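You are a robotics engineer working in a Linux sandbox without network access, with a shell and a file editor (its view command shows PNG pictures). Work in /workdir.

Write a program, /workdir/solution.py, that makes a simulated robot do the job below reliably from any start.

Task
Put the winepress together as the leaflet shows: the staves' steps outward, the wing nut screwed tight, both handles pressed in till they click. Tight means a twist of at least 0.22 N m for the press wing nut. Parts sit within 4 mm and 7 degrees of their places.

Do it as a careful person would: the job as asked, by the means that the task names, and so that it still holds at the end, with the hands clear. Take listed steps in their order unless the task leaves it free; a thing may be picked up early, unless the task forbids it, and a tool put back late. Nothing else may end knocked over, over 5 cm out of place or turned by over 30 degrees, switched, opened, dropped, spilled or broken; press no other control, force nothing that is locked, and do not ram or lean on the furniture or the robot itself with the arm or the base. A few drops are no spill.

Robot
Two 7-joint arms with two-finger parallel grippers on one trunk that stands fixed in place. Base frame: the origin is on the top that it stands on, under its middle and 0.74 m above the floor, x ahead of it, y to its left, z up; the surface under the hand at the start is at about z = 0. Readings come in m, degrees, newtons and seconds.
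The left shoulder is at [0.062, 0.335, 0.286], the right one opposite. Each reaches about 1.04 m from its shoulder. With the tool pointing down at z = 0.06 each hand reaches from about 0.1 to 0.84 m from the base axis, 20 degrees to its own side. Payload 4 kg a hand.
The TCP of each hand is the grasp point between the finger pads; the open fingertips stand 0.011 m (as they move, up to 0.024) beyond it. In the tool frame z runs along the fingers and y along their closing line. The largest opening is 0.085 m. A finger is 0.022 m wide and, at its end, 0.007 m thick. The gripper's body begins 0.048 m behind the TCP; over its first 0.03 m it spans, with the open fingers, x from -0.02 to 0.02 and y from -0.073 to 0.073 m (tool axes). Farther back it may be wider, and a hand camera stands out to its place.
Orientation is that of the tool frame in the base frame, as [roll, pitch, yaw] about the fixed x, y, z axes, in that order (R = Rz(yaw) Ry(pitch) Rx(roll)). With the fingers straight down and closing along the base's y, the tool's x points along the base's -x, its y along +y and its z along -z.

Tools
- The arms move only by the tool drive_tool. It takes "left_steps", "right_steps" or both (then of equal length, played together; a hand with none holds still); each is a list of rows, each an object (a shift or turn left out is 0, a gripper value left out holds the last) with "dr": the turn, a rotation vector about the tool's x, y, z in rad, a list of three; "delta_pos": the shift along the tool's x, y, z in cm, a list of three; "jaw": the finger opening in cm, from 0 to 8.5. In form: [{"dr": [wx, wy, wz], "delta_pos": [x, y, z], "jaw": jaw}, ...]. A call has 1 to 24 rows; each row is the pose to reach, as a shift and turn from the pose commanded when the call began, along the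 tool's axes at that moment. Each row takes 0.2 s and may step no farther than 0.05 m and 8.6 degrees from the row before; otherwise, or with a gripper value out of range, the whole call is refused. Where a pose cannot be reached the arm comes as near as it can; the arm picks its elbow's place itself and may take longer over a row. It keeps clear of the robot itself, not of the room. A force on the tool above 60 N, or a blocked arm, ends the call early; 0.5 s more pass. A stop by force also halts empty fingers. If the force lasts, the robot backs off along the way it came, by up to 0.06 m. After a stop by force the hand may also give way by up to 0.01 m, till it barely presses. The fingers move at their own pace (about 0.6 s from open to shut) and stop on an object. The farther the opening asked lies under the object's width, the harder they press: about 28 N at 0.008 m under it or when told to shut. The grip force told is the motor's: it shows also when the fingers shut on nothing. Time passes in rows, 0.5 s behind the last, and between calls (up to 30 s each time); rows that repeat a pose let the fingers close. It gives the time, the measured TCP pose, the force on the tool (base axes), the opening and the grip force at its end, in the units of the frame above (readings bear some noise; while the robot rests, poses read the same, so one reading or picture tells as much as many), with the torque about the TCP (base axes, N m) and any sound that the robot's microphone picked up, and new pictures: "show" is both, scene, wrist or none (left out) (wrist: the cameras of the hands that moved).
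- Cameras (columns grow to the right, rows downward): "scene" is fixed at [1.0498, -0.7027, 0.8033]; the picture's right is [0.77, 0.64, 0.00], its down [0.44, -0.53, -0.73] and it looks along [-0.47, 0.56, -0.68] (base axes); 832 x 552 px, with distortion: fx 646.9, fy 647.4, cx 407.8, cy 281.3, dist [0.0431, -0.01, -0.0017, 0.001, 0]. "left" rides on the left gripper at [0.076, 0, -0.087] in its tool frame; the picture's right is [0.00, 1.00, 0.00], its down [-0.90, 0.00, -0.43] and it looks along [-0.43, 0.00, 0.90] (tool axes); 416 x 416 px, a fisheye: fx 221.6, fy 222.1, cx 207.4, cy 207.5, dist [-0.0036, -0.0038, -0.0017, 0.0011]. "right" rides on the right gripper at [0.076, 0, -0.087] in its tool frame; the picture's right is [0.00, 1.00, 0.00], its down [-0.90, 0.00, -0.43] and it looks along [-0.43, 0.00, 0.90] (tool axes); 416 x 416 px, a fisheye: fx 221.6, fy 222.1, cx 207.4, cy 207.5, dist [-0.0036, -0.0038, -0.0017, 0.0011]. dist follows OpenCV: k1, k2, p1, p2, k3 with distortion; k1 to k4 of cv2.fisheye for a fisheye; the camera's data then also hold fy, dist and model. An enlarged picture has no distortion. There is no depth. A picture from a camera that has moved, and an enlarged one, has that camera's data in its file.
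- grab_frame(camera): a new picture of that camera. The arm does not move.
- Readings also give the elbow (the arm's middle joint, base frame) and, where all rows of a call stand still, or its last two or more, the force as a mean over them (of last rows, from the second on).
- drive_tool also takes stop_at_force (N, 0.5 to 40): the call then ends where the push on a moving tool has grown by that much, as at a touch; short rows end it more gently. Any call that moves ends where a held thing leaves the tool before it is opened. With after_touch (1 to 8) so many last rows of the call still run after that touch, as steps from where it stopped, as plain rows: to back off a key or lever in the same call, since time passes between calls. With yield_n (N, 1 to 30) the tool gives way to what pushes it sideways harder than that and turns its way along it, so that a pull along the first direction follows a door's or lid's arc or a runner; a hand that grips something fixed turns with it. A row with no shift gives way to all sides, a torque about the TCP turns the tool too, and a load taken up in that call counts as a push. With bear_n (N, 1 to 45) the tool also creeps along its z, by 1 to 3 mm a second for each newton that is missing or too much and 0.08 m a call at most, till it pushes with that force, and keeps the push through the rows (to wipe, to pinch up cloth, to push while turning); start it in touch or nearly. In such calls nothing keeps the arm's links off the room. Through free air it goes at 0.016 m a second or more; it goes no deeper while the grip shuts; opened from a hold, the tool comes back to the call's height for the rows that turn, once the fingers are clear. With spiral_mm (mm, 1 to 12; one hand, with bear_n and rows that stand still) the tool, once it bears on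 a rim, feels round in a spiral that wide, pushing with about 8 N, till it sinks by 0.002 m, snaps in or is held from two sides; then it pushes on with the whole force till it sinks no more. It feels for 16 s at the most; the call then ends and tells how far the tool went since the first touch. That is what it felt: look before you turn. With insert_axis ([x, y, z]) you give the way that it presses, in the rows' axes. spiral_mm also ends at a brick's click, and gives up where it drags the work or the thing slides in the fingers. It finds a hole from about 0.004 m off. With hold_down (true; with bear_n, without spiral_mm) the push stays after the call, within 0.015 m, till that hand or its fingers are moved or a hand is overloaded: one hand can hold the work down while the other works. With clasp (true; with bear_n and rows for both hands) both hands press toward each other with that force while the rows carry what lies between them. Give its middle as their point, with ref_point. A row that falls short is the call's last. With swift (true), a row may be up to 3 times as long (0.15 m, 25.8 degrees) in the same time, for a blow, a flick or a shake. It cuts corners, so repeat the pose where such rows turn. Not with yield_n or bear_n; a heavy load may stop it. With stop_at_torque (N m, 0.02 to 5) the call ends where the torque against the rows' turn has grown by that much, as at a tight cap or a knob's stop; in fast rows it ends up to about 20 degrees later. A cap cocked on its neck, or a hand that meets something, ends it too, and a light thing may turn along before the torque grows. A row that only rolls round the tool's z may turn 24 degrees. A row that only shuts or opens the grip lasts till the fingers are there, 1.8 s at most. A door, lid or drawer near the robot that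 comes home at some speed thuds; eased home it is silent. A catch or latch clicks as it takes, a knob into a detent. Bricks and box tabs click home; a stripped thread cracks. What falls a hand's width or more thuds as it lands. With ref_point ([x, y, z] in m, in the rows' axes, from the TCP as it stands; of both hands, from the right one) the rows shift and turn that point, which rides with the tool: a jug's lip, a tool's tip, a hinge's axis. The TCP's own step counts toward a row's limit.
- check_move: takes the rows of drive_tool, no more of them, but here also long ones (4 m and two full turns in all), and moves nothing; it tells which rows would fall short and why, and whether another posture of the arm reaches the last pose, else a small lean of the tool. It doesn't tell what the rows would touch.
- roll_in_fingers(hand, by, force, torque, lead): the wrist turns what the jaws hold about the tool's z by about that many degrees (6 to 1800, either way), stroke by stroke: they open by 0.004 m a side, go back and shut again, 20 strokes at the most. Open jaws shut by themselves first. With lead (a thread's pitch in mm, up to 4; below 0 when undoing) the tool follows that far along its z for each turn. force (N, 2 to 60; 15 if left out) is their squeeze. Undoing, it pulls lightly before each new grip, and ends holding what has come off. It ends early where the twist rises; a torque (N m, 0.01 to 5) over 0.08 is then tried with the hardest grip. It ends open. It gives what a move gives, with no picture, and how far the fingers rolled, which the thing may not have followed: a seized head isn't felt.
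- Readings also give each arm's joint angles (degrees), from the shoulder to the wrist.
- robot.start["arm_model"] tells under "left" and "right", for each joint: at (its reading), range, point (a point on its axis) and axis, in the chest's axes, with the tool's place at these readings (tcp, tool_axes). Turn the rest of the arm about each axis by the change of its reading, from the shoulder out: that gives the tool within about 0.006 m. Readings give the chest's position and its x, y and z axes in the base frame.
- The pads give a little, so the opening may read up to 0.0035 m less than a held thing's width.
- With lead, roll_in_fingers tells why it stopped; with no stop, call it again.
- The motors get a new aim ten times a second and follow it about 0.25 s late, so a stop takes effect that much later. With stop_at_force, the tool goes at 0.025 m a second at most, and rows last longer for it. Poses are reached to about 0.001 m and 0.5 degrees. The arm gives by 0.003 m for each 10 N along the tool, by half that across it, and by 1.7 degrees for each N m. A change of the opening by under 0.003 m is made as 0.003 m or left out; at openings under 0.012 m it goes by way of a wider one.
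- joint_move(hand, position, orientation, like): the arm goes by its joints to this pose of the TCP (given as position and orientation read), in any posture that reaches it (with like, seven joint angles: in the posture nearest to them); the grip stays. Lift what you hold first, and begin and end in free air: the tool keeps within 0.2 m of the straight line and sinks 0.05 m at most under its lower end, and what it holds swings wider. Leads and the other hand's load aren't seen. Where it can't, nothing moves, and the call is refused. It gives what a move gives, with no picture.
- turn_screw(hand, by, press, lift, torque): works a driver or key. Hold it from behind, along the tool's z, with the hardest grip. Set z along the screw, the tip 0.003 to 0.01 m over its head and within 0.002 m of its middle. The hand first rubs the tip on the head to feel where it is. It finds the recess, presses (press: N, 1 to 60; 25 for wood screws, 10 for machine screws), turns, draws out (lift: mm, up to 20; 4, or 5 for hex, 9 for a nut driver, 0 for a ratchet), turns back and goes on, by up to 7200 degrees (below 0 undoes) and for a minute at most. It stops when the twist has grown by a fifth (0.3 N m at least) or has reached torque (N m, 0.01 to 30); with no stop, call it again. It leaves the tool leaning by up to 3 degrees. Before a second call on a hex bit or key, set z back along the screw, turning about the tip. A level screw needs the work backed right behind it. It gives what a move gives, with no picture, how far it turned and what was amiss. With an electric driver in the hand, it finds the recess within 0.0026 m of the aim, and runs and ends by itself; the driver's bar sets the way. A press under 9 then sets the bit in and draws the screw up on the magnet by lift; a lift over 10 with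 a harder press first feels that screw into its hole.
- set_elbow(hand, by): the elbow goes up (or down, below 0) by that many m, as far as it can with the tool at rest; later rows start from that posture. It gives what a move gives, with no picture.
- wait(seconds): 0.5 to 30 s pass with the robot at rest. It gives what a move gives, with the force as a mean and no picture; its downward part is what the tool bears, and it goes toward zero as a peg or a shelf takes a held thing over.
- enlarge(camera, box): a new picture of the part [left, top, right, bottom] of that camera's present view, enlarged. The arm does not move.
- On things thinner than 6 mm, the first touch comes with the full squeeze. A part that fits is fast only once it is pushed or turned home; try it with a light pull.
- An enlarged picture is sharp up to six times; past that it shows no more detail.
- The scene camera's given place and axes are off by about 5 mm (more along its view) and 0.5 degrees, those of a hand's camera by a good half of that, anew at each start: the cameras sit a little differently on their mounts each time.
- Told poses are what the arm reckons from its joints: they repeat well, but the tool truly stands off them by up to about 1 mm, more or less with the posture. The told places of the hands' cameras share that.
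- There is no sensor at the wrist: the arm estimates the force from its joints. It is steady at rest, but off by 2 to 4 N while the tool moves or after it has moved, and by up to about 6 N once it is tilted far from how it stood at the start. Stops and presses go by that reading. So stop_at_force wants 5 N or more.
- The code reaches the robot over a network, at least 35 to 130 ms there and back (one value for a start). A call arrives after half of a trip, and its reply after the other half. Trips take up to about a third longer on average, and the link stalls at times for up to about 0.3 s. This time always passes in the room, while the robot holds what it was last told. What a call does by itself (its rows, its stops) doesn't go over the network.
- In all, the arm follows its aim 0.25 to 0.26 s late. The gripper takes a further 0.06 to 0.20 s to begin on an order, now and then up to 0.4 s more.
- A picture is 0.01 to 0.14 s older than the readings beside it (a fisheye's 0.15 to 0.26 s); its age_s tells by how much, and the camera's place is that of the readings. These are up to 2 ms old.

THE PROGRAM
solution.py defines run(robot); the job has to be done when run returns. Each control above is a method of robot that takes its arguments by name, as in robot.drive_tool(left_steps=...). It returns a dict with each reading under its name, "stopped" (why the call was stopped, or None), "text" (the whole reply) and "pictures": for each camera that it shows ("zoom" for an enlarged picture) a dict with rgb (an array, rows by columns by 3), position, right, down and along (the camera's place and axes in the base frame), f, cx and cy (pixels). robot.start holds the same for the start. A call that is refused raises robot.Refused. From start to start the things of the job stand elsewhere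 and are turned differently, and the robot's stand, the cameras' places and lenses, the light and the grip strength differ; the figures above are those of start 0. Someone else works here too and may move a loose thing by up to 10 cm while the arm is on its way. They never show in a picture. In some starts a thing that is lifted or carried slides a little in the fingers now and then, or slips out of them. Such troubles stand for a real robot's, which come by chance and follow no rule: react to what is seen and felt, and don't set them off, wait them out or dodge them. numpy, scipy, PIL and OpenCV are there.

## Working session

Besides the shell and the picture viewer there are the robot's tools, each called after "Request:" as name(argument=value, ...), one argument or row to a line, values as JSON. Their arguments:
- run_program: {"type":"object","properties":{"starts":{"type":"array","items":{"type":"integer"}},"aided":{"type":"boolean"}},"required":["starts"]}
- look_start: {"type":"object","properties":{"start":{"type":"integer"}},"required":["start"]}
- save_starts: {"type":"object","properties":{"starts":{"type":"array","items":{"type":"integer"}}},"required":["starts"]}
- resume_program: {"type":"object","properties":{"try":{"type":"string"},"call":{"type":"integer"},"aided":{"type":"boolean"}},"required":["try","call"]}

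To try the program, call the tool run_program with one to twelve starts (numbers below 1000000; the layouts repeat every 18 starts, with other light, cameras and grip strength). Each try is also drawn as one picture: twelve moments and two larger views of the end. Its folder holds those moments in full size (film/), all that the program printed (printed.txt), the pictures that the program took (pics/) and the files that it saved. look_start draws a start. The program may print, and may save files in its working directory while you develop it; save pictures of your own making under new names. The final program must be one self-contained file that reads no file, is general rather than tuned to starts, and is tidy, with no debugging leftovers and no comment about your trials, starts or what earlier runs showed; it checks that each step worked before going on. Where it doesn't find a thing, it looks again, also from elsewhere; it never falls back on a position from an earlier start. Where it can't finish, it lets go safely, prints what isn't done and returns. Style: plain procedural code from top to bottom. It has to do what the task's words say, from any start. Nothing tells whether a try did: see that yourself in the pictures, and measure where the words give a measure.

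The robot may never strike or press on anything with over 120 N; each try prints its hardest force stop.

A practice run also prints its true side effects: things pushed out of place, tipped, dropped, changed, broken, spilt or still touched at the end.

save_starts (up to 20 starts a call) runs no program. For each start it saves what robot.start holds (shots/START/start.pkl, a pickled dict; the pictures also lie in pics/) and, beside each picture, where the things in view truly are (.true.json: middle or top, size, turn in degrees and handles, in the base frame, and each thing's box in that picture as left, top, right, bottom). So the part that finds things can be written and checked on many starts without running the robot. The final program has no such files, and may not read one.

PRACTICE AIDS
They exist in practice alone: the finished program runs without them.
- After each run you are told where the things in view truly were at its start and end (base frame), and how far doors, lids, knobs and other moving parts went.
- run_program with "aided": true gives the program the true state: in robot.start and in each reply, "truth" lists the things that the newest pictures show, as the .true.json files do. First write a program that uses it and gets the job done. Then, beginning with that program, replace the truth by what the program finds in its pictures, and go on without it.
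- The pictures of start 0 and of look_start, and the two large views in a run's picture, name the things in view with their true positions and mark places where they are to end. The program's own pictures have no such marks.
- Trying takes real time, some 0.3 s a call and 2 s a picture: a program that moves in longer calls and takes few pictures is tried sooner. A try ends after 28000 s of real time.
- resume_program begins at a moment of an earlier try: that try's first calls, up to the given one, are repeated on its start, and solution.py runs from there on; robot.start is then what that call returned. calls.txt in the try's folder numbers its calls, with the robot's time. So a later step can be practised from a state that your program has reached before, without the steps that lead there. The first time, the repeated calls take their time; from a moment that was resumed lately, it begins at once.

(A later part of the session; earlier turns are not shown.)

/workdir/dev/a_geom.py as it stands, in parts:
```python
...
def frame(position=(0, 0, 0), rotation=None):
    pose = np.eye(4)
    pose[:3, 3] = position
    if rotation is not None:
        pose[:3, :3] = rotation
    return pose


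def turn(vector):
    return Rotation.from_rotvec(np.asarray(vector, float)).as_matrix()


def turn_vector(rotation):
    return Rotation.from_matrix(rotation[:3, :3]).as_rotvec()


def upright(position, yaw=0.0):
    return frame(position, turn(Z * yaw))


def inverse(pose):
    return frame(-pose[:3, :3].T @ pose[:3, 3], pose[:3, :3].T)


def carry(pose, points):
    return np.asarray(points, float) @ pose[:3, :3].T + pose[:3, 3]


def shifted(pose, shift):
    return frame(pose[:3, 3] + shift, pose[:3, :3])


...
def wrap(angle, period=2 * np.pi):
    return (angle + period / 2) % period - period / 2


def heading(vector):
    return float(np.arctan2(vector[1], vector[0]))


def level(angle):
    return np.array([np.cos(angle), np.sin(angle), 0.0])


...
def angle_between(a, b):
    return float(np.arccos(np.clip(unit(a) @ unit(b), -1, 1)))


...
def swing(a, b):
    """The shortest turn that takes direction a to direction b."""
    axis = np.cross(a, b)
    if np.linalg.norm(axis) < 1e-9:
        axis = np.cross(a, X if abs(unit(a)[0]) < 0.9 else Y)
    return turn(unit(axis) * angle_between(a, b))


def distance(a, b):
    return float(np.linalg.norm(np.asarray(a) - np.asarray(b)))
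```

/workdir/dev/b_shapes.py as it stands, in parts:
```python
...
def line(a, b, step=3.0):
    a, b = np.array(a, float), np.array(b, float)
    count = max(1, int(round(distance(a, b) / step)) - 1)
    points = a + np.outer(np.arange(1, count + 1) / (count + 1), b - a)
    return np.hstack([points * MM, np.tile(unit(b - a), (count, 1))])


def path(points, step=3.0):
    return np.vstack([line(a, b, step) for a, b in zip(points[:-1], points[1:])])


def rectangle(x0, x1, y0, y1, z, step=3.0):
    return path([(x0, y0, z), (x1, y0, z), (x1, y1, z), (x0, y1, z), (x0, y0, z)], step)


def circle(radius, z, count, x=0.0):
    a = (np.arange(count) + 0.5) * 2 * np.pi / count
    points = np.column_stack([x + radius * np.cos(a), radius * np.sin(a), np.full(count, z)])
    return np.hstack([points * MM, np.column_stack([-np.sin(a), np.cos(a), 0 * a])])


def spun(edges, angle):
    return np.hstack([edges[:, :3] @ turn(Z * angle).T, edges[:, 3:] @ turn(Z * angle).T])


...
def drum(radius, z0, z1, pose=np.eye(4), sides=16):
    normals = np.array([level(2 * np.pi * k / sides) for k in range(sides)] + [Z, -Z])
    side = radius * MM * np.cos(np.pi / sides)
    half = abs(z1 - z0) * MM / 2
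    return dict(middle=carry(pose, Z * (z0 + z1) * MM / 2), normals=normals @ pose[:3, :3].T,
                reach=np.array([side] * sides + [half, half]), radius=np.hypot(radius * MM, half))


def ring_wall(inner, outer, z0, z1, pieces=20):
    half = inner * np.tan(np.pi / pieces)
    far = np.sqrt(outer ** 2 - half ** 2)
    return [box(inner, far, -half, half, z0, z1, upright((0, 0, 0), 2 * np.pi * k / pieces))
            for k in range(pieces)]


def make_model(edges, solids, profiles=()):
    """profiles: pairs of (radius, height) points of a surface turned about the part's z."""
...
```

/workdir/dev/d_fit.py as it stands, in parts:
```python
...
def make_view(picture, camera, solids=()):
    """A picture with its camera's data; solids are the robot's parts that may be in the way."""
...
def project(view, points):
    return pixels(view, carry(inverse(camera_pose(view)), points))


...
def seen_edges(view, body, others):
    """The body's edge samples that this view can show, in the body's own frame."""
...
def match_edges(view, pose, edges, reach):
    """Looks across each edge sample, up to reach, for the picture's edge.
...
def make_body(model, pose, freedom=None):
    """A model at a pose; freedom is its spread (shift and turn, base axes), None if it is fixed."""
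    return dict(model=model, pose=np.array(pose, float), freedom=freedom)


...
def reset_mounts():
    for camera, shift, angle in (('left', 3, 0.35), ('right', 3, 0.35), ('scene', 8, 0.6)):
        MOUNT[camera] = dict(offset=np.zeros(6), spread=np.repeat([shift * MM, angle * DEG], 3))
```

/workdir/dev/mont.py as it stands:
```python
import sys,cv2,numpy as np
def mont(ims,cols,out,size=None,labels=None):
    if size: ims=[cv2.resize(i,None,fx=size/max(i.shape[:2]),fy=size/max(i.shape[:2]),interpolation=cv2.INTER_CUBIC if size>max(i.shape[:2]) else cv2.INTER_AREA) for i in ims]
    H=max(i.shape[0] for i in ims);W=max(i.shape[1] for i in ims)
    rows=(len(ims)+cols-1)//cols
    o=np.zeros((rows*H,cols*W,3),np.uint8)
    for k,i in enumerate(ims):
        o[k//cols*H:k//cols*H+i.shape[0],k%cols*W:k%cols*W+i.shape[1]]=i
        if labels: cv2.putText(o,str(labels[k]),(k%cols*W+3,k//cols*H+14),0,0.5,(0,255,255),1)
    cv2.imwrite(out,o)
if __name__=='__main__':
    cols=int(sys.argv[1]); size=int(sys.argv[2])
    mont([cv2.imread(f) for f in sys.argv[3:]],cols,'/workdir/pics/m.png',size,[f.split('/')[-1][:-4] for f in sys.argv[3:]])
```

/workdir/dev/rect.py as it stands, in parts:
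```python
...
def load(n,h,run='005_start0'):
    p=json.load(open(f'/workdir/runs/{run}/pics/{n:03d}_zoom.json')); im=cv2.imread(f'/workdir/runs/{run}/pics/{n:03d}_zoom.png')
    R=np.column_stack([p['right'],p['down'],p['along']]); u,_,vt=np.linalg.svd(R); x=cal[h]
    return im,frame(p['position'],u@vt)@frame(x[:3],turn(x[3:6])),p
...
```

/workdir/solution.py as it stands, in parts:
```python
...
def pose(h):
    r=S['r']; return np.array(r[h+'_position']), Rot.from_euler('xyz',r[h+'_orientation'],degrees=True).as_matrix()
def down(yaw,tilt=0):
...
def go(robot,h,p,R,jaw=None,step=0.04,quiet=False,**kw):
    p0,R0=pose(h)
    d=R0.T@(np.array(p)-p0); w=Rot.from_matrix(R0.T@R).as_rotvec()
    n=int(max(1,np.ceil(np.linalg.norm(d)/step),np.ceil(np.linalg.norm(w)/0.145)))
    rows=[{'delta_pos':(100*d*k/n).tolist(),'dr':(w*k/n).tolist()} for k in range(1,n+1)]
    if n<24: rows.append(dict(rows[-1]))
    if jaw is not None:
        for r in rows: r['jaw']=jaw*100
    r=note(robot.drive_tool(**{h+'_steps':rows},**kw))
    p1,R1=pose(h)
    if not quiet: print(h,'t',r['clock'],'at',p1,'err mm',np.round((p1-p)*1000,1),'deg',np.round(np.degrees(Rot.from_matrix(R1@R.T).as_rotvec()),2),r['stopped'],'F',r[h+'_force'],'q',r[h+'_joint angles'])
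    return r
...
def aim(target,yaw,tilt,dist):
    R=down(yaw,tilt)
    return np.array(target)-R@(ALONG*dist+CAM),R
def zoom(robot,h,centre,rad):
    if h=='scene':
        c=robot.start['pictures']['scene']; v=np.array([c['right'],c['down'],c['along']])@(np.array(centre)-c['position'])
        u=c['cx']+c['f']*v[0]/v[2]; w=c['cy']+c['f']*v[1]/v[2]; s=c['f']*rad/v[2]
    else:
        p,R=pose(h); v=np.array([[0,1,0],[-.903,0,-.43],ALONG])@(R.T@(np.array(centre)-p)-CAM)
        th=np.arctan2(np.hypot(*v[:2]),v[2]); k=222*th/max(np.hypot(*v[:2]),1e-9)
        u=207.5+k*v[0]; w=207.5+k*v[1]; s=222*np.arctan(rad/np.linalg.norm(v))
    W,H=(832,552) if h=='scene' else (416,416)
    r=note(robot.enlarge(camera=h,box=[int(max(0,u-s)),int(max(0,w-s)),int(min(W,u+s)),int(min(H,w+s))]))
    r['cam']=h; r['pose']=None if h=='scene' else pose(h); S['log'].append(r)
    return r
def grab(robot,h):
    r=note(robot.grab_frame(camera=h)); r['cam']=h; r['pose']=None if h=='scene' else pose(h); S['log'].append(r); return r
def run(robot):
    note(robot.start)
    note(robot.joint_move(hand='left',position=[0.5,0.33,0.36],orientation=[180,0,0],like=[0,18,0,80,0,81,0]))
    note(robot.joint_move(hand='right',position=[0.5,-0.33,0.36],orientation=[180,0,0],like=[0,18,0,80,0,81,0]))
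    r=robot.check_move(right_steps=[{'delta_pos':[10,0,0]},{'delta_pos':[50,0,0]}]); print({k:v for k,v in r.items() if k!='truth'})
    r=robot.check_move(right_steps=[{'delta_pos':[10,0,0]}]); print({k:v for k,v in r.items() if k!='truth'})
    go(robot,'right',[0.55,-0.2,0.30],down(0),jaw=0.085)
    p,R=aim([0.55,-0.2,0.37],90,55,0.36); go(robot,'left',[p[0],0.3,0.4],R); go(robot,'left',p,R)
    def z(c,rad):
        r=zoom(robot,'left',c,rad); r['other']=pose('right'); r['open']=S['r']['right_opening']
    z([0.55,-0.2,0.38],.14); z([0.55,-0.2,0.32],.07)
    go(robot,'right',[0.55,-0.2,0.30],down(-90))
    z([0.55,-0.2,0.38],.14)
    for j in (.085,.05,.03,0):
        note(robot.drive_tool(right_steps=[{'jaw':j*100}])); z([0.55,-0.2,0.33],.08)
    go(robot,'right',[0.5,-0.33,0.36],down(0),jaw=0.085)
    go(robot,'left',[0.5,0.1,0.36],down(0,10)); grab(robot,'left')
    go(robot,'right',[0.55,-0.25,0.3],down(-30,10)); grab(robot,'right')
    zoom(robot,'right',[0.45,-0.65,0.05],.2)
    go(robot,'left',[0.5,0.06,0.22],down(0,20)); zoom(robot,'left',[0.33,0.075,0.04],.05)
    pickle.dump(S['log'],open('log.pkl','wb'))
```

View /workdir/pics/m.png

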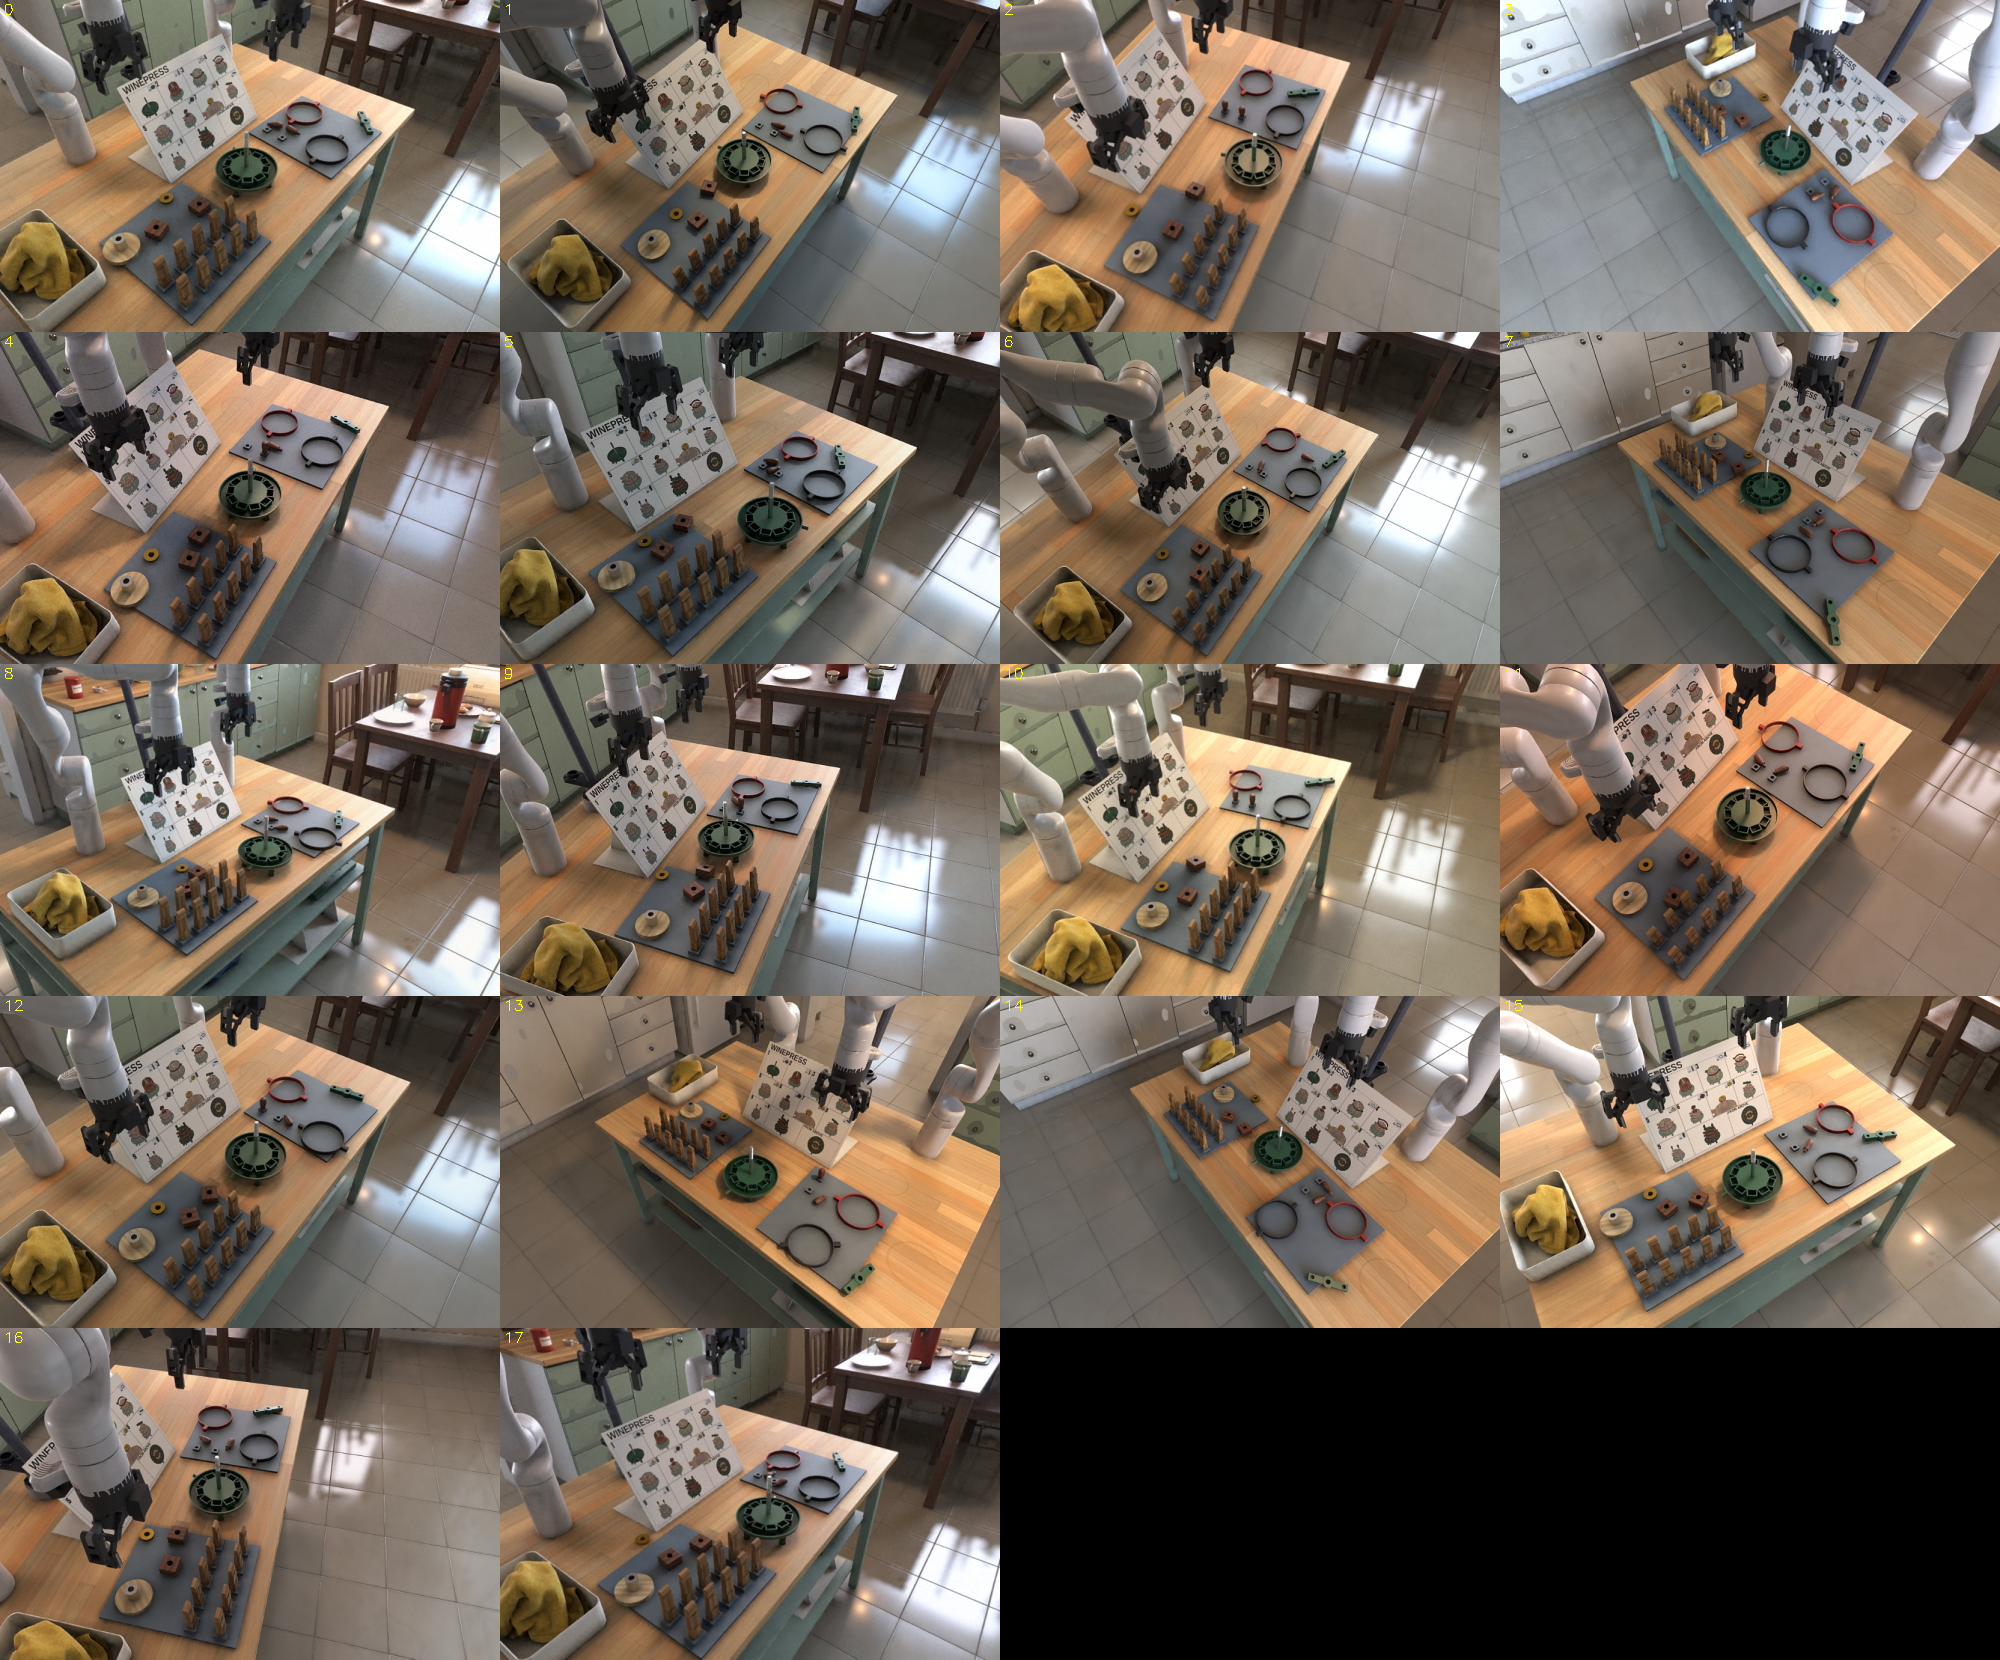

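```bash
cd /workdir; cat > dev/c_parts.py <<'E'


# ---------------------------------------------------------------- the kit and the hand
# A part's origin is the middle of its underside; a handle's is the tip of its peg.

SOCKET_RADIUS, SOCKET_FLOOR, SOCKET_TOP, SPINDLE_TOP = 55.45 * MM, 38 * MM, 54.3 * MM, 176.4 * MM
HANDLE_PROFILE = [(4.3, 0), (4.9, 1.5), (4.9, 11.2), (8.9, 11.8), (8.2, 17), (10.5, 31), (11, 44), (7.8, 51.5)]


def stand_model():
    socket = np.vstack([rectangle(46.8, 64.1, -12.1, 12.1, 54.3, 4),
                        path([(50, -15.4, 54.3), (67.6, -15.4, 54.3), (67.6, 15.4, 54.3), (50, 15.4, 54.3)], 4)])
    edges = [circle(89.8, 48.4, 80), circle(86, 48.4, 80), circle(5.1, 176.4, 12)]
    solids = [drum(6.55, 54, 175), drum(49, 38, 54.3, sides=10), drum(88, 25, 38)]
    for k in range(10):
        place = upright((0, 0, 0), k * 36 * DEG)
        edges.append(spun(socket, k * 36 * DEG))
        solids += [box(64.3, 67.6, -15.4, 15.4, 38, 54.3, place), box(46.8, 67.6, 12.3, 15.4, 38, 54.3, place),
                   box(46.8, 67.6, -15.4, -12.3, 38, 54.3, place)]
    return make_model(edges, solids + ring_wall(86, 90.5, 30, 48.4), [((6.55, 57), (6.55, 171))])


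def stave_model():
    side = [(-8.5, 0), (8.5, 0), (8.5, 39.8), (5.2, 39.8), (5.2, 78), (2.25, 78), (2.25, 92.5),
            (-1.8, 100), (-8.5, 100), (-8.5, 0)]
    edges = [path([(x, y, z) for x, z in side], 2.5) for y in (-12, 12)]
    edges += [line((x, -12, z), (x, 12, z), 2.5) for x, z in side[:-1]]
    return make_model(edges, [box(-8.5, x, -12, 12, 0, z) for x, z in side[2:8:2] + [side[7]]])


def holder_model():
    walls = [box(9.6 * s, 14 * s, -17.5, 17.5, 0, 10) for s in (1, -1)]
    walls += [box(-14, 14, 13 * s, 17.5 * s, 0, 10) for s in (1, -1)]
    return make_model([rectangle(-9.6, 9.6, -13, 13, 10), rectangle(-14, 14, -17.5, 17.5, 10)], walls)


def hoop_model(inner, outer, tip, half, high):
    lug = np.vstack([path([(outer + 1, -half, z), (tip, -half, z), (tip, half, z), (outer + 1, half, z)], 2)
                     for z in (0, high)])
    edges = [circle(r, z, 80) for r in (inner, outer) for z in (0, 14)] + [lug, spun(lug, np.pi)]
    lugs = [box(s * (inner + 1), s * tip, -half, half, 0, high) for s in (1, -1)]
    return make_model(edges, ring_wall(inner, outer, 0, 14, 30) + lugs)


def plate_model():
    edges = [circle(44, 12.6, 70), circle(44, 0, 70), circle(15, 45, 30), circle(6.9, 45, 20)]
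    return make_model(edges, [drum(44, 0, 12.6), drum(15, 0, 45)], [((15, 14), (15, 45))])


def block_model(half, high, hole):
    edges = [rectangle(-half, half, -half, half, z, 2.5) for z in (0, high)] + [circle(hole, high, 20)]
    edges += [line((i * half, j * half, 0), (i * half, j * half, high), 2.5) for i in (1, -1) for j in (1, -1)]
    return make_model(edges, [box(-half, half, -half, half, 0, high)])


def collar_model():
    return make_model([circle(19, 9, 50), circle(19, 0, 50), circle(8, 9, 24)], [drum(19, 0, 9)])


def nut_model():
    arm = np.vstack([path([(14, -9.65, z), (57.6, -9.65, z), (57.6, 9.65, z), (14, 9.65, z)], 2.5)
                     for z in (0, 15.8)] + [circle(5.1, 15.8, 16, 46)])
    edges = [arm, spun(arm, np.pi), circle(16, 18, 40), circle(6.6, 18, 20), circle(16, 0, 40)]
    return make_model(edges, [box(-57.6, 57.6, -9.65, 9.65, 0, 15.8), drum(16, 0, 18)], [((16, 0), (16, 18))])


def handle_model():
    edges = [circle(4.3, 0, 10), circle(8.9, 11.5, 20), circle(7.8, 51.5, 18)]
    solids = [drum(4.6, 0, 12), drum(8.2, 11.5, 51), drum(10.2, 30, 45)]
    pieces = list(zip(HANDLE_PROFILE[:-1], HANDLE_PROFILE[1:]))
    return make_model(edges, solids, pieces[1:2] + pieces[3:])


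MODEL = dict(stand=stand_model(), stave=stave_model(), holder=holder_model(), plate=plate_model(),
             wide=hoop_model(63.9, 66.35, 86.7, 6.2, 12.6), narrow=hoop_model(60.8, 63.6, 83.3, 6.9, 14),
             block=block_model(21.75, 25, 7.45), collar=collar_model(), nut=nut_model(),
             handle=handle_model(), cup=block_model(11, 9.5, 5.75))


def fingertip(opening):
    """How far the fingertips stand beyond the TCP."""
    return 12 * MM + 0.93 * (np.sqrt((57.15 * MM) ** 2 - (opening / 2 - 4.9 * MM) ** 2) - 43.05 * MM)


def hand_boxes(opening):
    """The gripper as boxes in the tool frame (mm): two pads first, the camera last."""
    u, t = opening / 2 / MM, fingertip(opening) / MM
    finger = [(11, u, u + 6.5, t - 37.5, t), (8, u + 6.5, u + 13, t - 42, t - 6),
              (15, u + 2, u + 32, t - 56, t - 40), (19, 10, max(u + 32, 64), -85, t - 54)]
    boxes = [(-x, x, s * y0, s * y1, z0, z1) for x, y0, y1, z0, z1 in finger for s in (1, -1)]
    return boxes + [(-19, 19, -43, 43, -100, -47), (-36, 36, -36, 36, -200, -100), (-42, 42, -42, 42, -340, -200),
                    (-56, -36, -17, 17, -118, -80), (35, 84, -45, 45, -162, -140), (62, 99, -15, 15, -116, -80)]


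def skin(boxes, step):
    """Points on the surfaces of boxes."""
    points = []
    for bounds in boxes:
        axes = [np.linspace(a, b, 2 + int(abs(b - a) / step)) for a, b in np.reshape(bounds, (3, 2))]
        grid = np.stack(np.meshgrid(*axes, indexing='ij'), -1)
        outer = np.ones(grid.shape[:3], bool)
        outer[1:-1, 1:-1, 1:-1] = False
        points.append(grid[outer])
    return np.vstack(points) * MM


def hand_points(opening):
    boxes = hand_boxes(opening)
    return np.vstack([skin(boxes[:4], 6), skin(boxes[4:9], 10), skin(boxes[9:], 22)])
E
cat > dev/e_arm.py <<'E'


# ---------------------------------------------------------------- arms

HANDS = ('left', 'right')
OPEN = 0.085
DOWN = np.diag([1.0, -1.0, -1.0])
LINK = {}
READ = {}
ARM = {}
LENS = {}
WORLD = []


class Trouble(Exception):
    """A step did not work out."""


def other(hand):
    return HANDS[1 - HANDS.index(hand)]


def tool(hand):
    angles = READ[hand + '_orientation']
    return frame(READ[hand + '_position'], Rotation.from_euler('xyz', angles, degrees=True).as_matrix())


def opening(hand):
    return READ[hand + '_opening']


def force(hand):
    return np.array(READ[hand + '_force'], float)


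def act(control, **arguments):
    """Calls one of the robot's controls and keeps the readings and the held parts' poses up to date."""
    reply = getattr(LINK['robot'], control)(**arguments)
    READ.update(reply)
    for hand in HANDS:
        if ARM[hand]['held']:
            ARM[hand]['held']['pose'] = tool(hand) @ ARM[hand]['grip']
    return reply


def connect(robot):
    for store in (READ, WORLD):
        store.clear()
    LINK['robot'] = robot
    READ.update(robot.start)
    reset_mounts()
    for camera, picture in robot.start['pictures'].items():
        LENS[camera] = make_view(picture, camera)
    for hand in HANDS:
        shoulder = np.array(robot.start['arm_model'][hand]['point'][1]) + READ['chest position']
        ARM[hand] = dict(aim=tool(hand), held=None, grip=None, shoulder=shoulder,
                         eye=inverse(tool(hand)) @ LENS[hand]['told'])


def pointing(position, yaw, lean=(0, 0, 0)):
    """A tool pose: fingers down, the camera on the side given by yaw, then leaned by a turn vector."""
    return frame(position, turn(lean) @ turn(Z * yaw) @ DOWN)


def wrist_of(pose):
    return pose[:3, 3] - 0.3095 * pose[:3, 2]


def bearing(hand, pose):
    return heading(wrist_of(pose) - ARM[hand]['shoulder'])


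def yaw_and_lean(hand, pose):
    """The inverse of pointing, with the yaw that lies within the last joint's range."""
    lean = swing(-Z, pose[:3, 2])
    ahead = bearing(hand, pose)
    return ahead + wrap(heading(lean.T @ pose[:3, 0]) - ahead), turn_vector(lean)


def posture(hand, pose):
    """The joint angles (degrees) that reach a pose with the elbow up, and the arm's stretch."""
    span = wrist_of(pose) - ARM[hand]['shoulder']
    stretch, upper, fore = np.linalg.norm(span), 0.4208, 0.3143
    elbow = np.arccos(np.clip((stretch ** 2 - upper ** 2 - fore ** 2) / (2 * upper * fore), -1, 1))
    shoulder = angle_between(span, Z) - np.arctan2(fore * np.sin(elbow), upper + fore * np.cos(elbow))
    local = (turn(Z * heading(span)) @ turn(Y * (shoulder + elbow))).T @ pose[:3, :3]
    twist, bend = heading(local[:, 2]), angle_between(local[:, 2], Z)
    roll = wrap(heading((turn(Z * twist) @ turn(Y * bend)).T @ local[:, 0]) - np.pi)
    return np.array([-heading(span), shoulder, 0, elbow, -twist, bend, -roll]) / DEG, stretch


def strain(hand, pose):
    """How awkward a pose is for the arm: 0 is easy, 1 or more is out of reach."""
    angles, stretch = posture(hand, pose)
    return max(0, (stretch - 0.66) / 0.058, (0.33 - stretch) / 0.06, (angles[5] - 100) / 14, (35 - angles[5]) / 20,
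               (abs(angles[4]) - 50) / 50, (abs(angles[6]) - 110) / 50)


def between(hand, start, goal, step=0.04, swivel=7.5 * DEG):
    """Poses along the straight way from start to goal, the goal included."""
    (yaw0, lean0), (yaw1, lean1) = yaw_and_lean(hand, start), yaw_and_lean(hand, goal)
    angle = abs(yaw1 - yaw0) + distance(lean0, lean1)
    count = int(max(1, np.ceil(distance(start[:3, 3], goal[:3, 3]) / step), np.ceil(angle / swivel)))
    return [pointing(start[:3, 3] + s * (goal[:3, 3] - start[:3, 3]), yaw0 + s * (yaw1 - yaw0),
                     lean0 + s * (lean1 - lean0)) for s in np.arange(1, count + 1) / count]


def rows_to(hand, poses):
    steps = [inverse(ARM[hand]['aim']) @ pose for pose in poses]
    return [dict(delta_pos=(100 * s[:3, 3]).tolist(), dr=turn_vector(s).tolist()) for s in steps]


def drive(hand, poses, jaw=None, **options):
    """Drives through the poses, in as many calls as it takes; gives the last reply."""
    arm = ARM[hand]
    while True:
        count = min(len(poses), 24)
        count = next((k for k in range(count) if abs(turn_vector(inverse(arm['aim']) @ poses[k])).max() > 2.6), count)
        batch, poses = poses[:count], poses[count:]
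        rows = rows_to(hand, batch)
        if jaw is not None:
            rows[0]['jaw'] = float(np.clip(100 * jaw, 0, 8.5))
        reply = act('drive_tool', **{hand + '_steps': rows}, **options)
        arm['aim'] = tool(hand) if reply['stopped'] or 'bear_n' in options else batch[-1]
        if reply['stopped'] or not poses:
            return reply


def settle(hand):
    """In free air the tool stands where it was told to, so its reading mends the reckoned aim."""
    miss = inverse(ARM[hand]['aim']) @ tool(hand)
    far = np.linalg.norm(miss[:3, 3]) > 1.5 * MM or np.linalg.norm(turn_vector(miss)) > 0.8 * DEG
    share = 1.0 if far else 0.3
    ARM[hand]['aim'] = ARM[hand]['aim'] @ frame(share * miss[:3, 3], turn(share * turn_vector(miss)))


def go(hand, *goals, jaw=None, step=0.04):
    """Moves through free air along straight lines."""
    poses, start = [], ARM[hand]['aim']
    for goal in goals:
        poses += between(hand, start, goal, step)
        start = goal
    reply = drive(hand, poses + poses[-1:], jaw)
    settle(hand)
    if reply['stopped']:
        raise Trouble(f'the {hand} arm was stopped: {reply["stopped"]}')


def set_jaw(hand, jaw):
    drive(hand, [ARM[hand]['aim']], jaw)


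def swing_to(hand, pose):
    """Goes to a pose high over the table by the joints, into the elbow-up posture."""
    angles = Rotation.from_matrix(pose[:3, :3]).as_euler('xyz', degrees=True)
    act('joint_move', hand=hand, position=pose[:3, 3].tolist(), orientation=angles.tolist(),
        like=posture(hand, pose)[0].tolist())
    ARM[hand]['aim'] = tool(hand)


def home(hand):
    return pointing((0.5, np.sign(ARM[hand]['shoulder'][1]) * 0.36, 0.36), 0)


# ---------------------------------------------------------------- looking

def eye_of(camera, pose=None):
    """A camera's told pose, now or with its hand at the given pose."""
    if camera == 'scene':
        return LENS[camera]['told']
    return (tool(camera) if pose is None else pose) @ ARM[camera]['eye']


def aiming(hand, target, yaw, tilt, away):
    """The tool pose from which the hand's camera has the target in the middle of its picture."""
    pose = pointing((0, 0, 0), yaw, tilt * level(yaw + np.pi / 2))
    return shifted(pose, target - carry(eye_of(hand, pose), Z * away))


def robot_solids(camera):
    solids = []
    for hand in HANDS:
        boxes = hand_boxes(opening(hand))
        solids += [box(*bounds, tool(hand)) for bounds in (boxes[:9] if hand == camera else boxes)]
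    return solids


def look(camera, points=None, margin=10 * MM):
    """A new view: the camera's whole picture, or the part around the points, enlarged."""
    if points is None:
        picture = act('grab_frame', camera=camera)['pictures'][camera]
        return make_view(picture, camera, robot_solids(camera))
    lens = dict(LENS[camera], told=eye_of(camera))
    around = np.vstack([np.atleast_2d(points) + s * margin * axis for axis in lens['told'][:3, :2].T for s in (1, -1)])
    uv, size = project(lens, around), np.array(lens['image'].shape[1::-1])
    low, high = np.clip(uv.min(0), 0, size), np.clip(uv.max(0), 0, size)
    half = np.minimum(max((high - low).max() / 2, 30), size / 2)
    middle = np.clip((low + high) / 2, half, size - half)
    picture = act('enlarge', camera=camera, box=[int(v) for v in np.r_[middle - half, middle + half]])['pictures']['zoom']
    return make_view(picture, camera, robot_solids(camera))


def extent(body):
    """Points that span a body, in the base frame."""
    return carry(body['pose'], body['model']['edges'][::3, :3])
E
cat > dev/build.py <<'E'
import sys
parts=sys.argv[1:]
src=''.join(open('/workdir/dev/'+p+'.py').read() for p in parts)
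open('/workdir/solution.py','w').write(src)
compile(src,'solution.py','exec'); print(len(src.splitlines()),'lines')
E
python3 - <<'E'
import pickle,sys
exec(''.join(open('/workdir/dev/'+f+'.py').read() for f in ['a_geom','b_shapes','c_parts','d_fit','e_arm']))
np.set_printoptions(precision=1,suppress=True,linewidth=160)
class R: pass
r=R(); r.start=pickle.load(open('shots/0/start.pkl','rb')); connect(r)
print(ARM['left']['shoulder'],ARM['right']['shoulder'],len(hand_points(0.03)))
for h in HANDS: print(posture(h,home(h)))
log=pickle.load(open('runs/005_start0/log.pkl','rb'))
print(log[0].keys())
E
head -c 2500 runs/005_start0/printed.txt; sed -n 8,12p runs/005_start0/calls.txt | cut -c1-600
```

```text
[0.1 0.3 0.3] [ 0.1 -0.3  0.3] 1442
(array([-3.3, 17.3,  0. , 76. , -0. , 86.7, -3.3]), np.float64(0.5828333295205413))
(array([ 4.2, 16.9,  0. , 76.6, -0. , 86.5,  4.2]), np.float64(0.5808453408610591))
dict_keys(['stopped', 'text', 'taken', 'truth', 'pictures', 'cam', 'pose'])
clock: 8.0
left_position: [0.4998, 0.3299, 0.3602]
left_orientation: [-179.9, 0.0, -0.1]
left_force: [-1.4, 1.0, 0.3]
left_torque: [-0.2, -0.08, -0.03]
left_opening: 0.085
left_grasp_force: 0.1
left_joint angles: [1.0, 17.4, 1.5, 75.9, -0.3, 86.8, 0.6]
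left_elbow: [0.186, 0.3329, 0.6869]
right_position: [0.3515, -0.2972, 0.3573]
right_orientation: [179.9, 0.0, 180.0]
right_force: [-0.2, 0.4, -0.2]
right_torque: [-0.06, 0.01, 0.01]
right_opening: 0.085
right_grasp_force: 0.0
right_joint angles: [110.3, -32.4, 64.6, 101.1, 28.9, 93.5, 132.2]
right_elbow: [0.1449, -0.5329, 0.6441]
chest position: [0.0001, 0.0, 0.2858]
chest axes: [[1.0, 0.0, 0.0], [0.0, 1.0, 0.0], [0.0, 0.0, 1.0]]
clock: 15.3
left_position: [0.4999, 0.3298, 0.3601]
left_orientation: [-179.9, 0.0, -0.2]
left_force: [-1.4, 0.9, 0.3]
left_torque: [-0.2, -0.09, -0.03]
left_opening: 0.085
left_grasp_force: 0.0
left_joint angles: [1.0, 17.4, 1.5, 75.8, -0.3, 86.8, 0.6]
left_elbow: [0.186, 0.3329, 0.6869]
right_position: [0.5002, -0.3303, 0.3597]
right_orientation: [180.0, -0.2, 0.1]
right_force: [-0.5, 0.1, -0.2]
right_torque: [-0.01, -0.14, 0.11]
right_opening: 0.085
right_grasp_force: 0.0
right_joint angles: [0.9, 17.3, 1.6, 76.0, -0.5, 86.5, 0.7]
right_elbow: [0.1849, -0.3328, 0.688]
chest position: [0.0001, 0.0, 0.2858]
chest axes: [[1.0, 0.0, 0.0], [0.0, 1.0, 0.0], [0.0, 0.0, 1.0]]
right t 18.7 at [ 0.4998 -0.1998  0.3304] err mm [-0.2  0.2  0.4] deg [-0.09  0.49 -0.2 ] None F [0.6, -0.1, 0.3] q [3.2, 22.2, -20.2, 75.9, 7.4, 83.7, 77.0]
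right t 20.8 at [ 0.4754 -0.0473  0.2528] err mm [ 0.   0.1 -0.1] deg [ 0.09 -0.05  0.3 ] None F [-0.1, 0.2, 0.1] q [15.3, 32.3, -32.1, 77.7, 17.1, 74.6, 102.4]
right t 23.3 at [ 0.5261 -0.0185  0.2532] err mm [1.1 0.2 0.3] deg [-0.  -0.2 -0.2] None F [0.5, 0.0, -0.2] q [25.5, 37.9, -16.5, 64.0, 10.4, 79.3, 49.3]
right t 26.4 at [ 0.5821 -0.0763  0.2529] err mm [-0.2 -0.3 -0. ] deg [-0.  -0.1 -0.2] None F [0.3, 0.6, -0.7] q [27.7, 39.7, 4.2, 59.0, -2.7, 81.4, -24.3]
right t 29.5 at [ 0.5246 -0.1331  0.253 ] err mm [-0.4  0.2  0.1] deg [-0.   0.2  0.2] None F [-0.4, 1.7, -0.4] q [37.8, 30.0, 24.9, 78.3, -12.7, 74.6, -102.1]
right t 31.2 at [ 0.5247 -0.2102  0.2102] err mm [-0.3 -0.7 -0.4] deg [-0.2  -0.27 -0.03] None F [0.5, 0.9, 0.0] q [10.1, 28.2, 17.1, 94.6, -36.5, 65.5, -67.1]
right t 34.7 at [ 0.4955 -0.0753  0.2605] err mm [0.1 0.7 1.4] deg [0.09 0.3  0.14] None F [0.5, -2.2, -1.0] q [46.9, 16.5, 9.6, 101.6, 17.7, 43.6, -48.9]
right t 37.5 at [ 0.6278 -0.08 23.3 s grab_frame
9 23.4 s enlarge
10 23.4 s enlarge
11 26.4 s drive_tool
12 26.4 s grab_frame
```

```bash
cd /workdir; python3 - <<'E'
import json
for k in range(18):
    t=json.load(open(f'shots/{k}/pics/000_scene.true.json'))['things']
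    s=[x for x in t if 'stand' in x['name']][0]; print(k,s['centre'],s['yaw'],s['foot_top_z'],end=' | ')
E
python3 - <<'E'
s=open('/workdir/dev/e_arm.py').read()
s=s.replace('''        count = min(len(poses), 24)
        count = next((k for k in range(count) if abs(turn_vector(inverse(arm['aim']) @ poses[k])).max() > 2.6), count)
        batch, poses = poses[:count], poses[count:]
''','''        batch, poses = poses[:24], poses[24:]
''').replace('swivel=7.5 * DEG','swivel=7.3 * DEG')
open('/workdir/dev/e_arm.py','w').write(s)
E
cat > dev/x_dev.py <<'E'


import pickle
np.set_printoptions(precision=2,suppress=True,linewidth=170)
SHOT=[0]
def draw(v,bodies,others=(),k=1.5):
    im=cv2.resize(np.clip(v['image'],0,255).astype('u1')[...,::-1],None,fx=k,fy=k,interpolation=cv2.INTER_CUBIC)
    for b in bodies:
        e=seen_edges(v,b,list(bodies)+list(others))
        if len(e)<4: continue
        uv=project(v,carry(b['pose'],e[:,:3])); _,_,miss,clear,sc=match_edges(v,b['pose'],e,1.2*MM)
        for p,m,c,s in zip(uv,miss,clear,sc):
            cv2.circle(im,tuple(np.round((p+.5)*k-.5).astype(int)),1,(0,255,255) if c>.25 and abs(m)<max(.8*MM,1/s) else (255,0,255),-1)
    return im
def show(tag,views,bodies,others=()):
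    for v in views:
        SHOT[0]+=1; cv2.imwrite(f'd{SHOT[0]:03d}_{tag}.jpg',draw(v,bodies,others))
def P(T): return f'{T[:3,3]*1000} {turn_vector(T)/DEG}'
def save(name): pickle.dump((MOUNT,ARM,WORLD,LENS),open('/workdir/dev/'+name+'.pkl','wb'))
def load(robot,name):
    m,a,w,l=pickle.load(open('/workdir/dev/'+name+'.pkl','rb')); LINK['robot']=robot; READ.update(robot.start)
    MOUNT.update(m); ARM.update(a); WORLD[:]=w; LENS.update(l)
def add(kind,pose,**kw):
    b=dict(make_body(MODEL[kind],pose,FLAT),kind=kind,**kw); WORLD.append(b); return b
def get(kind,k=0): return [b for b in WORLD if b['kind']==kind][k]
FLAT=np.array([5*MM,5*MM,1e-5,1e-4,1e-4,.2])
def held_freedom(hand,slack=1.0):
    T=tool(hand); b=ARM[hand]['held']; R=T[:3,:3]
    S=np.diag([1.5*MM*slack,0.7*MM,1.0*MM*slack,0.5*DEG,3*DEG*slack,0.7*DEG])
    r=b['pose'][:3,3]-T[:3,3]; J=np.block([[R,np.cross(R.T,r).T],[np.zeros((3,3)),R]])@S
    return J@J.T
E
cat > dev/x1.py <<'E'

def run(robot):
    connect(robot)
    for h in HANDS: swing_to(h,home(h))
    st=add('stand',upright((.5325,-.0801,0),-119.5*DEG))
    mid=st['pose'][:3,3]+Z*.07; views=[look('scene',extent(st))]
    for h in ('left','right'):
        for yaw,tilt in ((-80,0),(0,-15),(0,15),(80,0)):
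            p=aiming(h,mid,bearing(h,pointing(mid,0))+yaw*DEG,tilt*DEG,0.3)
            go(h,p); views.append(look(h,extent(st)))
        go(h,home(h))
    fit(views,[st],[5*MM,3*MM,2*MM,1.2*MM,1.2*MM],cameras=('left','right','scene'),nudged=True)
    print(P(st['pose']),st['support'],[(h,MOUNT[h]['offset'][:3]*1000,MOUNT[h]['offset'][3:]/DEG) for h in MOUNT])
    for x in (.615,.685):
        for y in (-.243,-.299,-.355,-.411,-.467): add('stave',upright((x,y,.008)))
    save('s1')
E
python3 dev/build.py a_geom b_shapes c_parts d_fit e_arm x_dev x1
```

```text
0 [0.525, -0.076, 0.088] -119.0 [0.0, 0.176] | 1 [0.5, -0.012, 0.088] -89.0 [0.0, 0.176] | 2 [0.521, 0.005, 0.088] -84.0 [0.0, 0.176] | 3 [0.442, 0.008, 0.088] 87.0 [0.0, 0.176] | 4 [0.562, 0.081, 0.088] -155.0 [0.0, 0.176] | 5 [0.596, -0.021, 0.088] 118.0 [0.0, 0.176] | 6 [0.55, -0.019, 0.088] -152.0 [0.0, 0.176] | 7 [0.434, -0.01, 0.088] 81.0 [0.0, 0.176] | 8 [0.567, -0.008, 0.088] 11.0 [0.0, 0.176] | 9 [0.528, -0.058, 0.088] -178.0 [0.0, 0.176] | 10 [0.58, -0.033, 0.088] -179.0 [0.0, 0.176] | 11 [0.513, -0.011, 0.088] 9.0 [0.0, 0.176] | 12 [0.552, 0.03, 0.088] -5.0 [0.0, 0.176] | 13 [0.609, -0.052, 0.088] 82.0 [0.0, 0.176] | 14 [0.495, 0.044, 0.088] 84.0 [0.0, 0.176] | 15 [0.503, -0.034, 0.088] 1.0 [0.0, 0.176] | 16 [0.516, 0.078, 0.088] -118.0 [0.0, 0.176] | 17 [0.559, 0.026, 0.088] -157.0 [0.0, 0.176] | 762 lines
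```

Request:
run_program(
  starts=[0],
  aided=true,
)

```text
start 0: the program ran to its end; ended at 46 s after 21 calls; force stops 0; side effects: none; picture: runs/009_start0/film.png
truly, at the start (base frame, m): winepress stand middle [0.525, -0.076, 0.088], turned -119.0 degrees; oak stave middle [0.685, -0.467, 0.058], turned 0.0 degrees; oak stave middle [0.685, -0.411, 0.058], turned 0.0 degrees; oak stave middle [0.685, -0.355, 0.058], turned 0.0 degrees; oak stave middle [0.685, -0.299, 0.058], turned 0.0 degrees; oak stave middle [0.685, -0.243, 0.058], turned 0.0 degrees; oak stave middle [0.615, -0.467, 0.058], turned 0.0 degrees; oak stave middle [0.615, -0.411, 0.058], turned 0.0 degrees; oak stave middle [0.615, -0.355, 0.058], turned 0.0 degrees; oak stave middle [0.615, -0.299, 0.058], turned 0.0 degrees; oak stave middle [0.615, -0.243, 0.058], turned 0.0 degrees; press plate middle [0.459, -0.47, 0.031], turned -175.0 degrees; press block middle [0.487, -0.382, 0.021], turned 106.0 degrees; press block middle [0.515, -0.257, 0.021], turned 90.0 degrees; thrust collar middle [0.417, -0.289, 0.013], turned 126.0 degrees; wide hoop middle [0.651, 0.173, 0.015], turned 87.0 degrees
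truly, at the end (base frame, m): winepress stand middle [0.525, -0.076, 0.088], turned -119.0 degrees; oak stave middle [0.685, -0.467, 0.058], turned 0.0 degrees; oak stave middle [0.685, -0.411, 0.058], turned 0.0 degrees; oak stave middle [0.685, -0.355, 0.058], turned 0.0 degrees; oak stave middle [0.685, -0.299, 0.058], turned 0.0 degrees; oak stave middle [0.685, -0.243, 0.058], turned 0.0 degrees; oak stave middle [0.615, -0.467, 0.058], turned 0.0 degrees; oak stave middle [0.615, -0.411, 0.058], turned 0.0 degrees; oak stave middle [0.615, -0.355, 0.058], turned 0.0 degrees; oak stave middle [0.615, -0.299, 0.058], turned 0.0 degrees; oak stave middle [0.615, -0.243, 0.058], turned 0.0 degrees; press plate middle [0.459, -0.47, 0.031], turned -175.0 degrees; press block middle [0.487, -0.382, 0.021], turned 106.0 degrees; press block middle [0.515, -0.257, 0.021], turned 90.0 degrees; thrust collar middle [0.417, -0.289, 0.013], turned 126.0 degrees; wide hoop middle [0.651, 0.173, 0.015], turned 87.0 degrees
[532.39 -80.04  -0.  ] [   0.     -0.   -119.53] 0.9864087403210295 [('left', array([ 0.63, -1.79, -3.27]), array([ 0.02, -0.09,  0.  ])), ('right', array([ 1.08, -1.31, -0.86]), array([-0.06,  0.09,  0.11])), ('scene', array([ -0.09,   3.69, -10.22]), array([ 0.05, -0.25,  0.24]))]
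```

```bash
cd /workdir; python3 dev/mont.py 4 420 $(ls runs/008_start0/pics/*_zoom.png | head -8)
```

```text
(no output)
```

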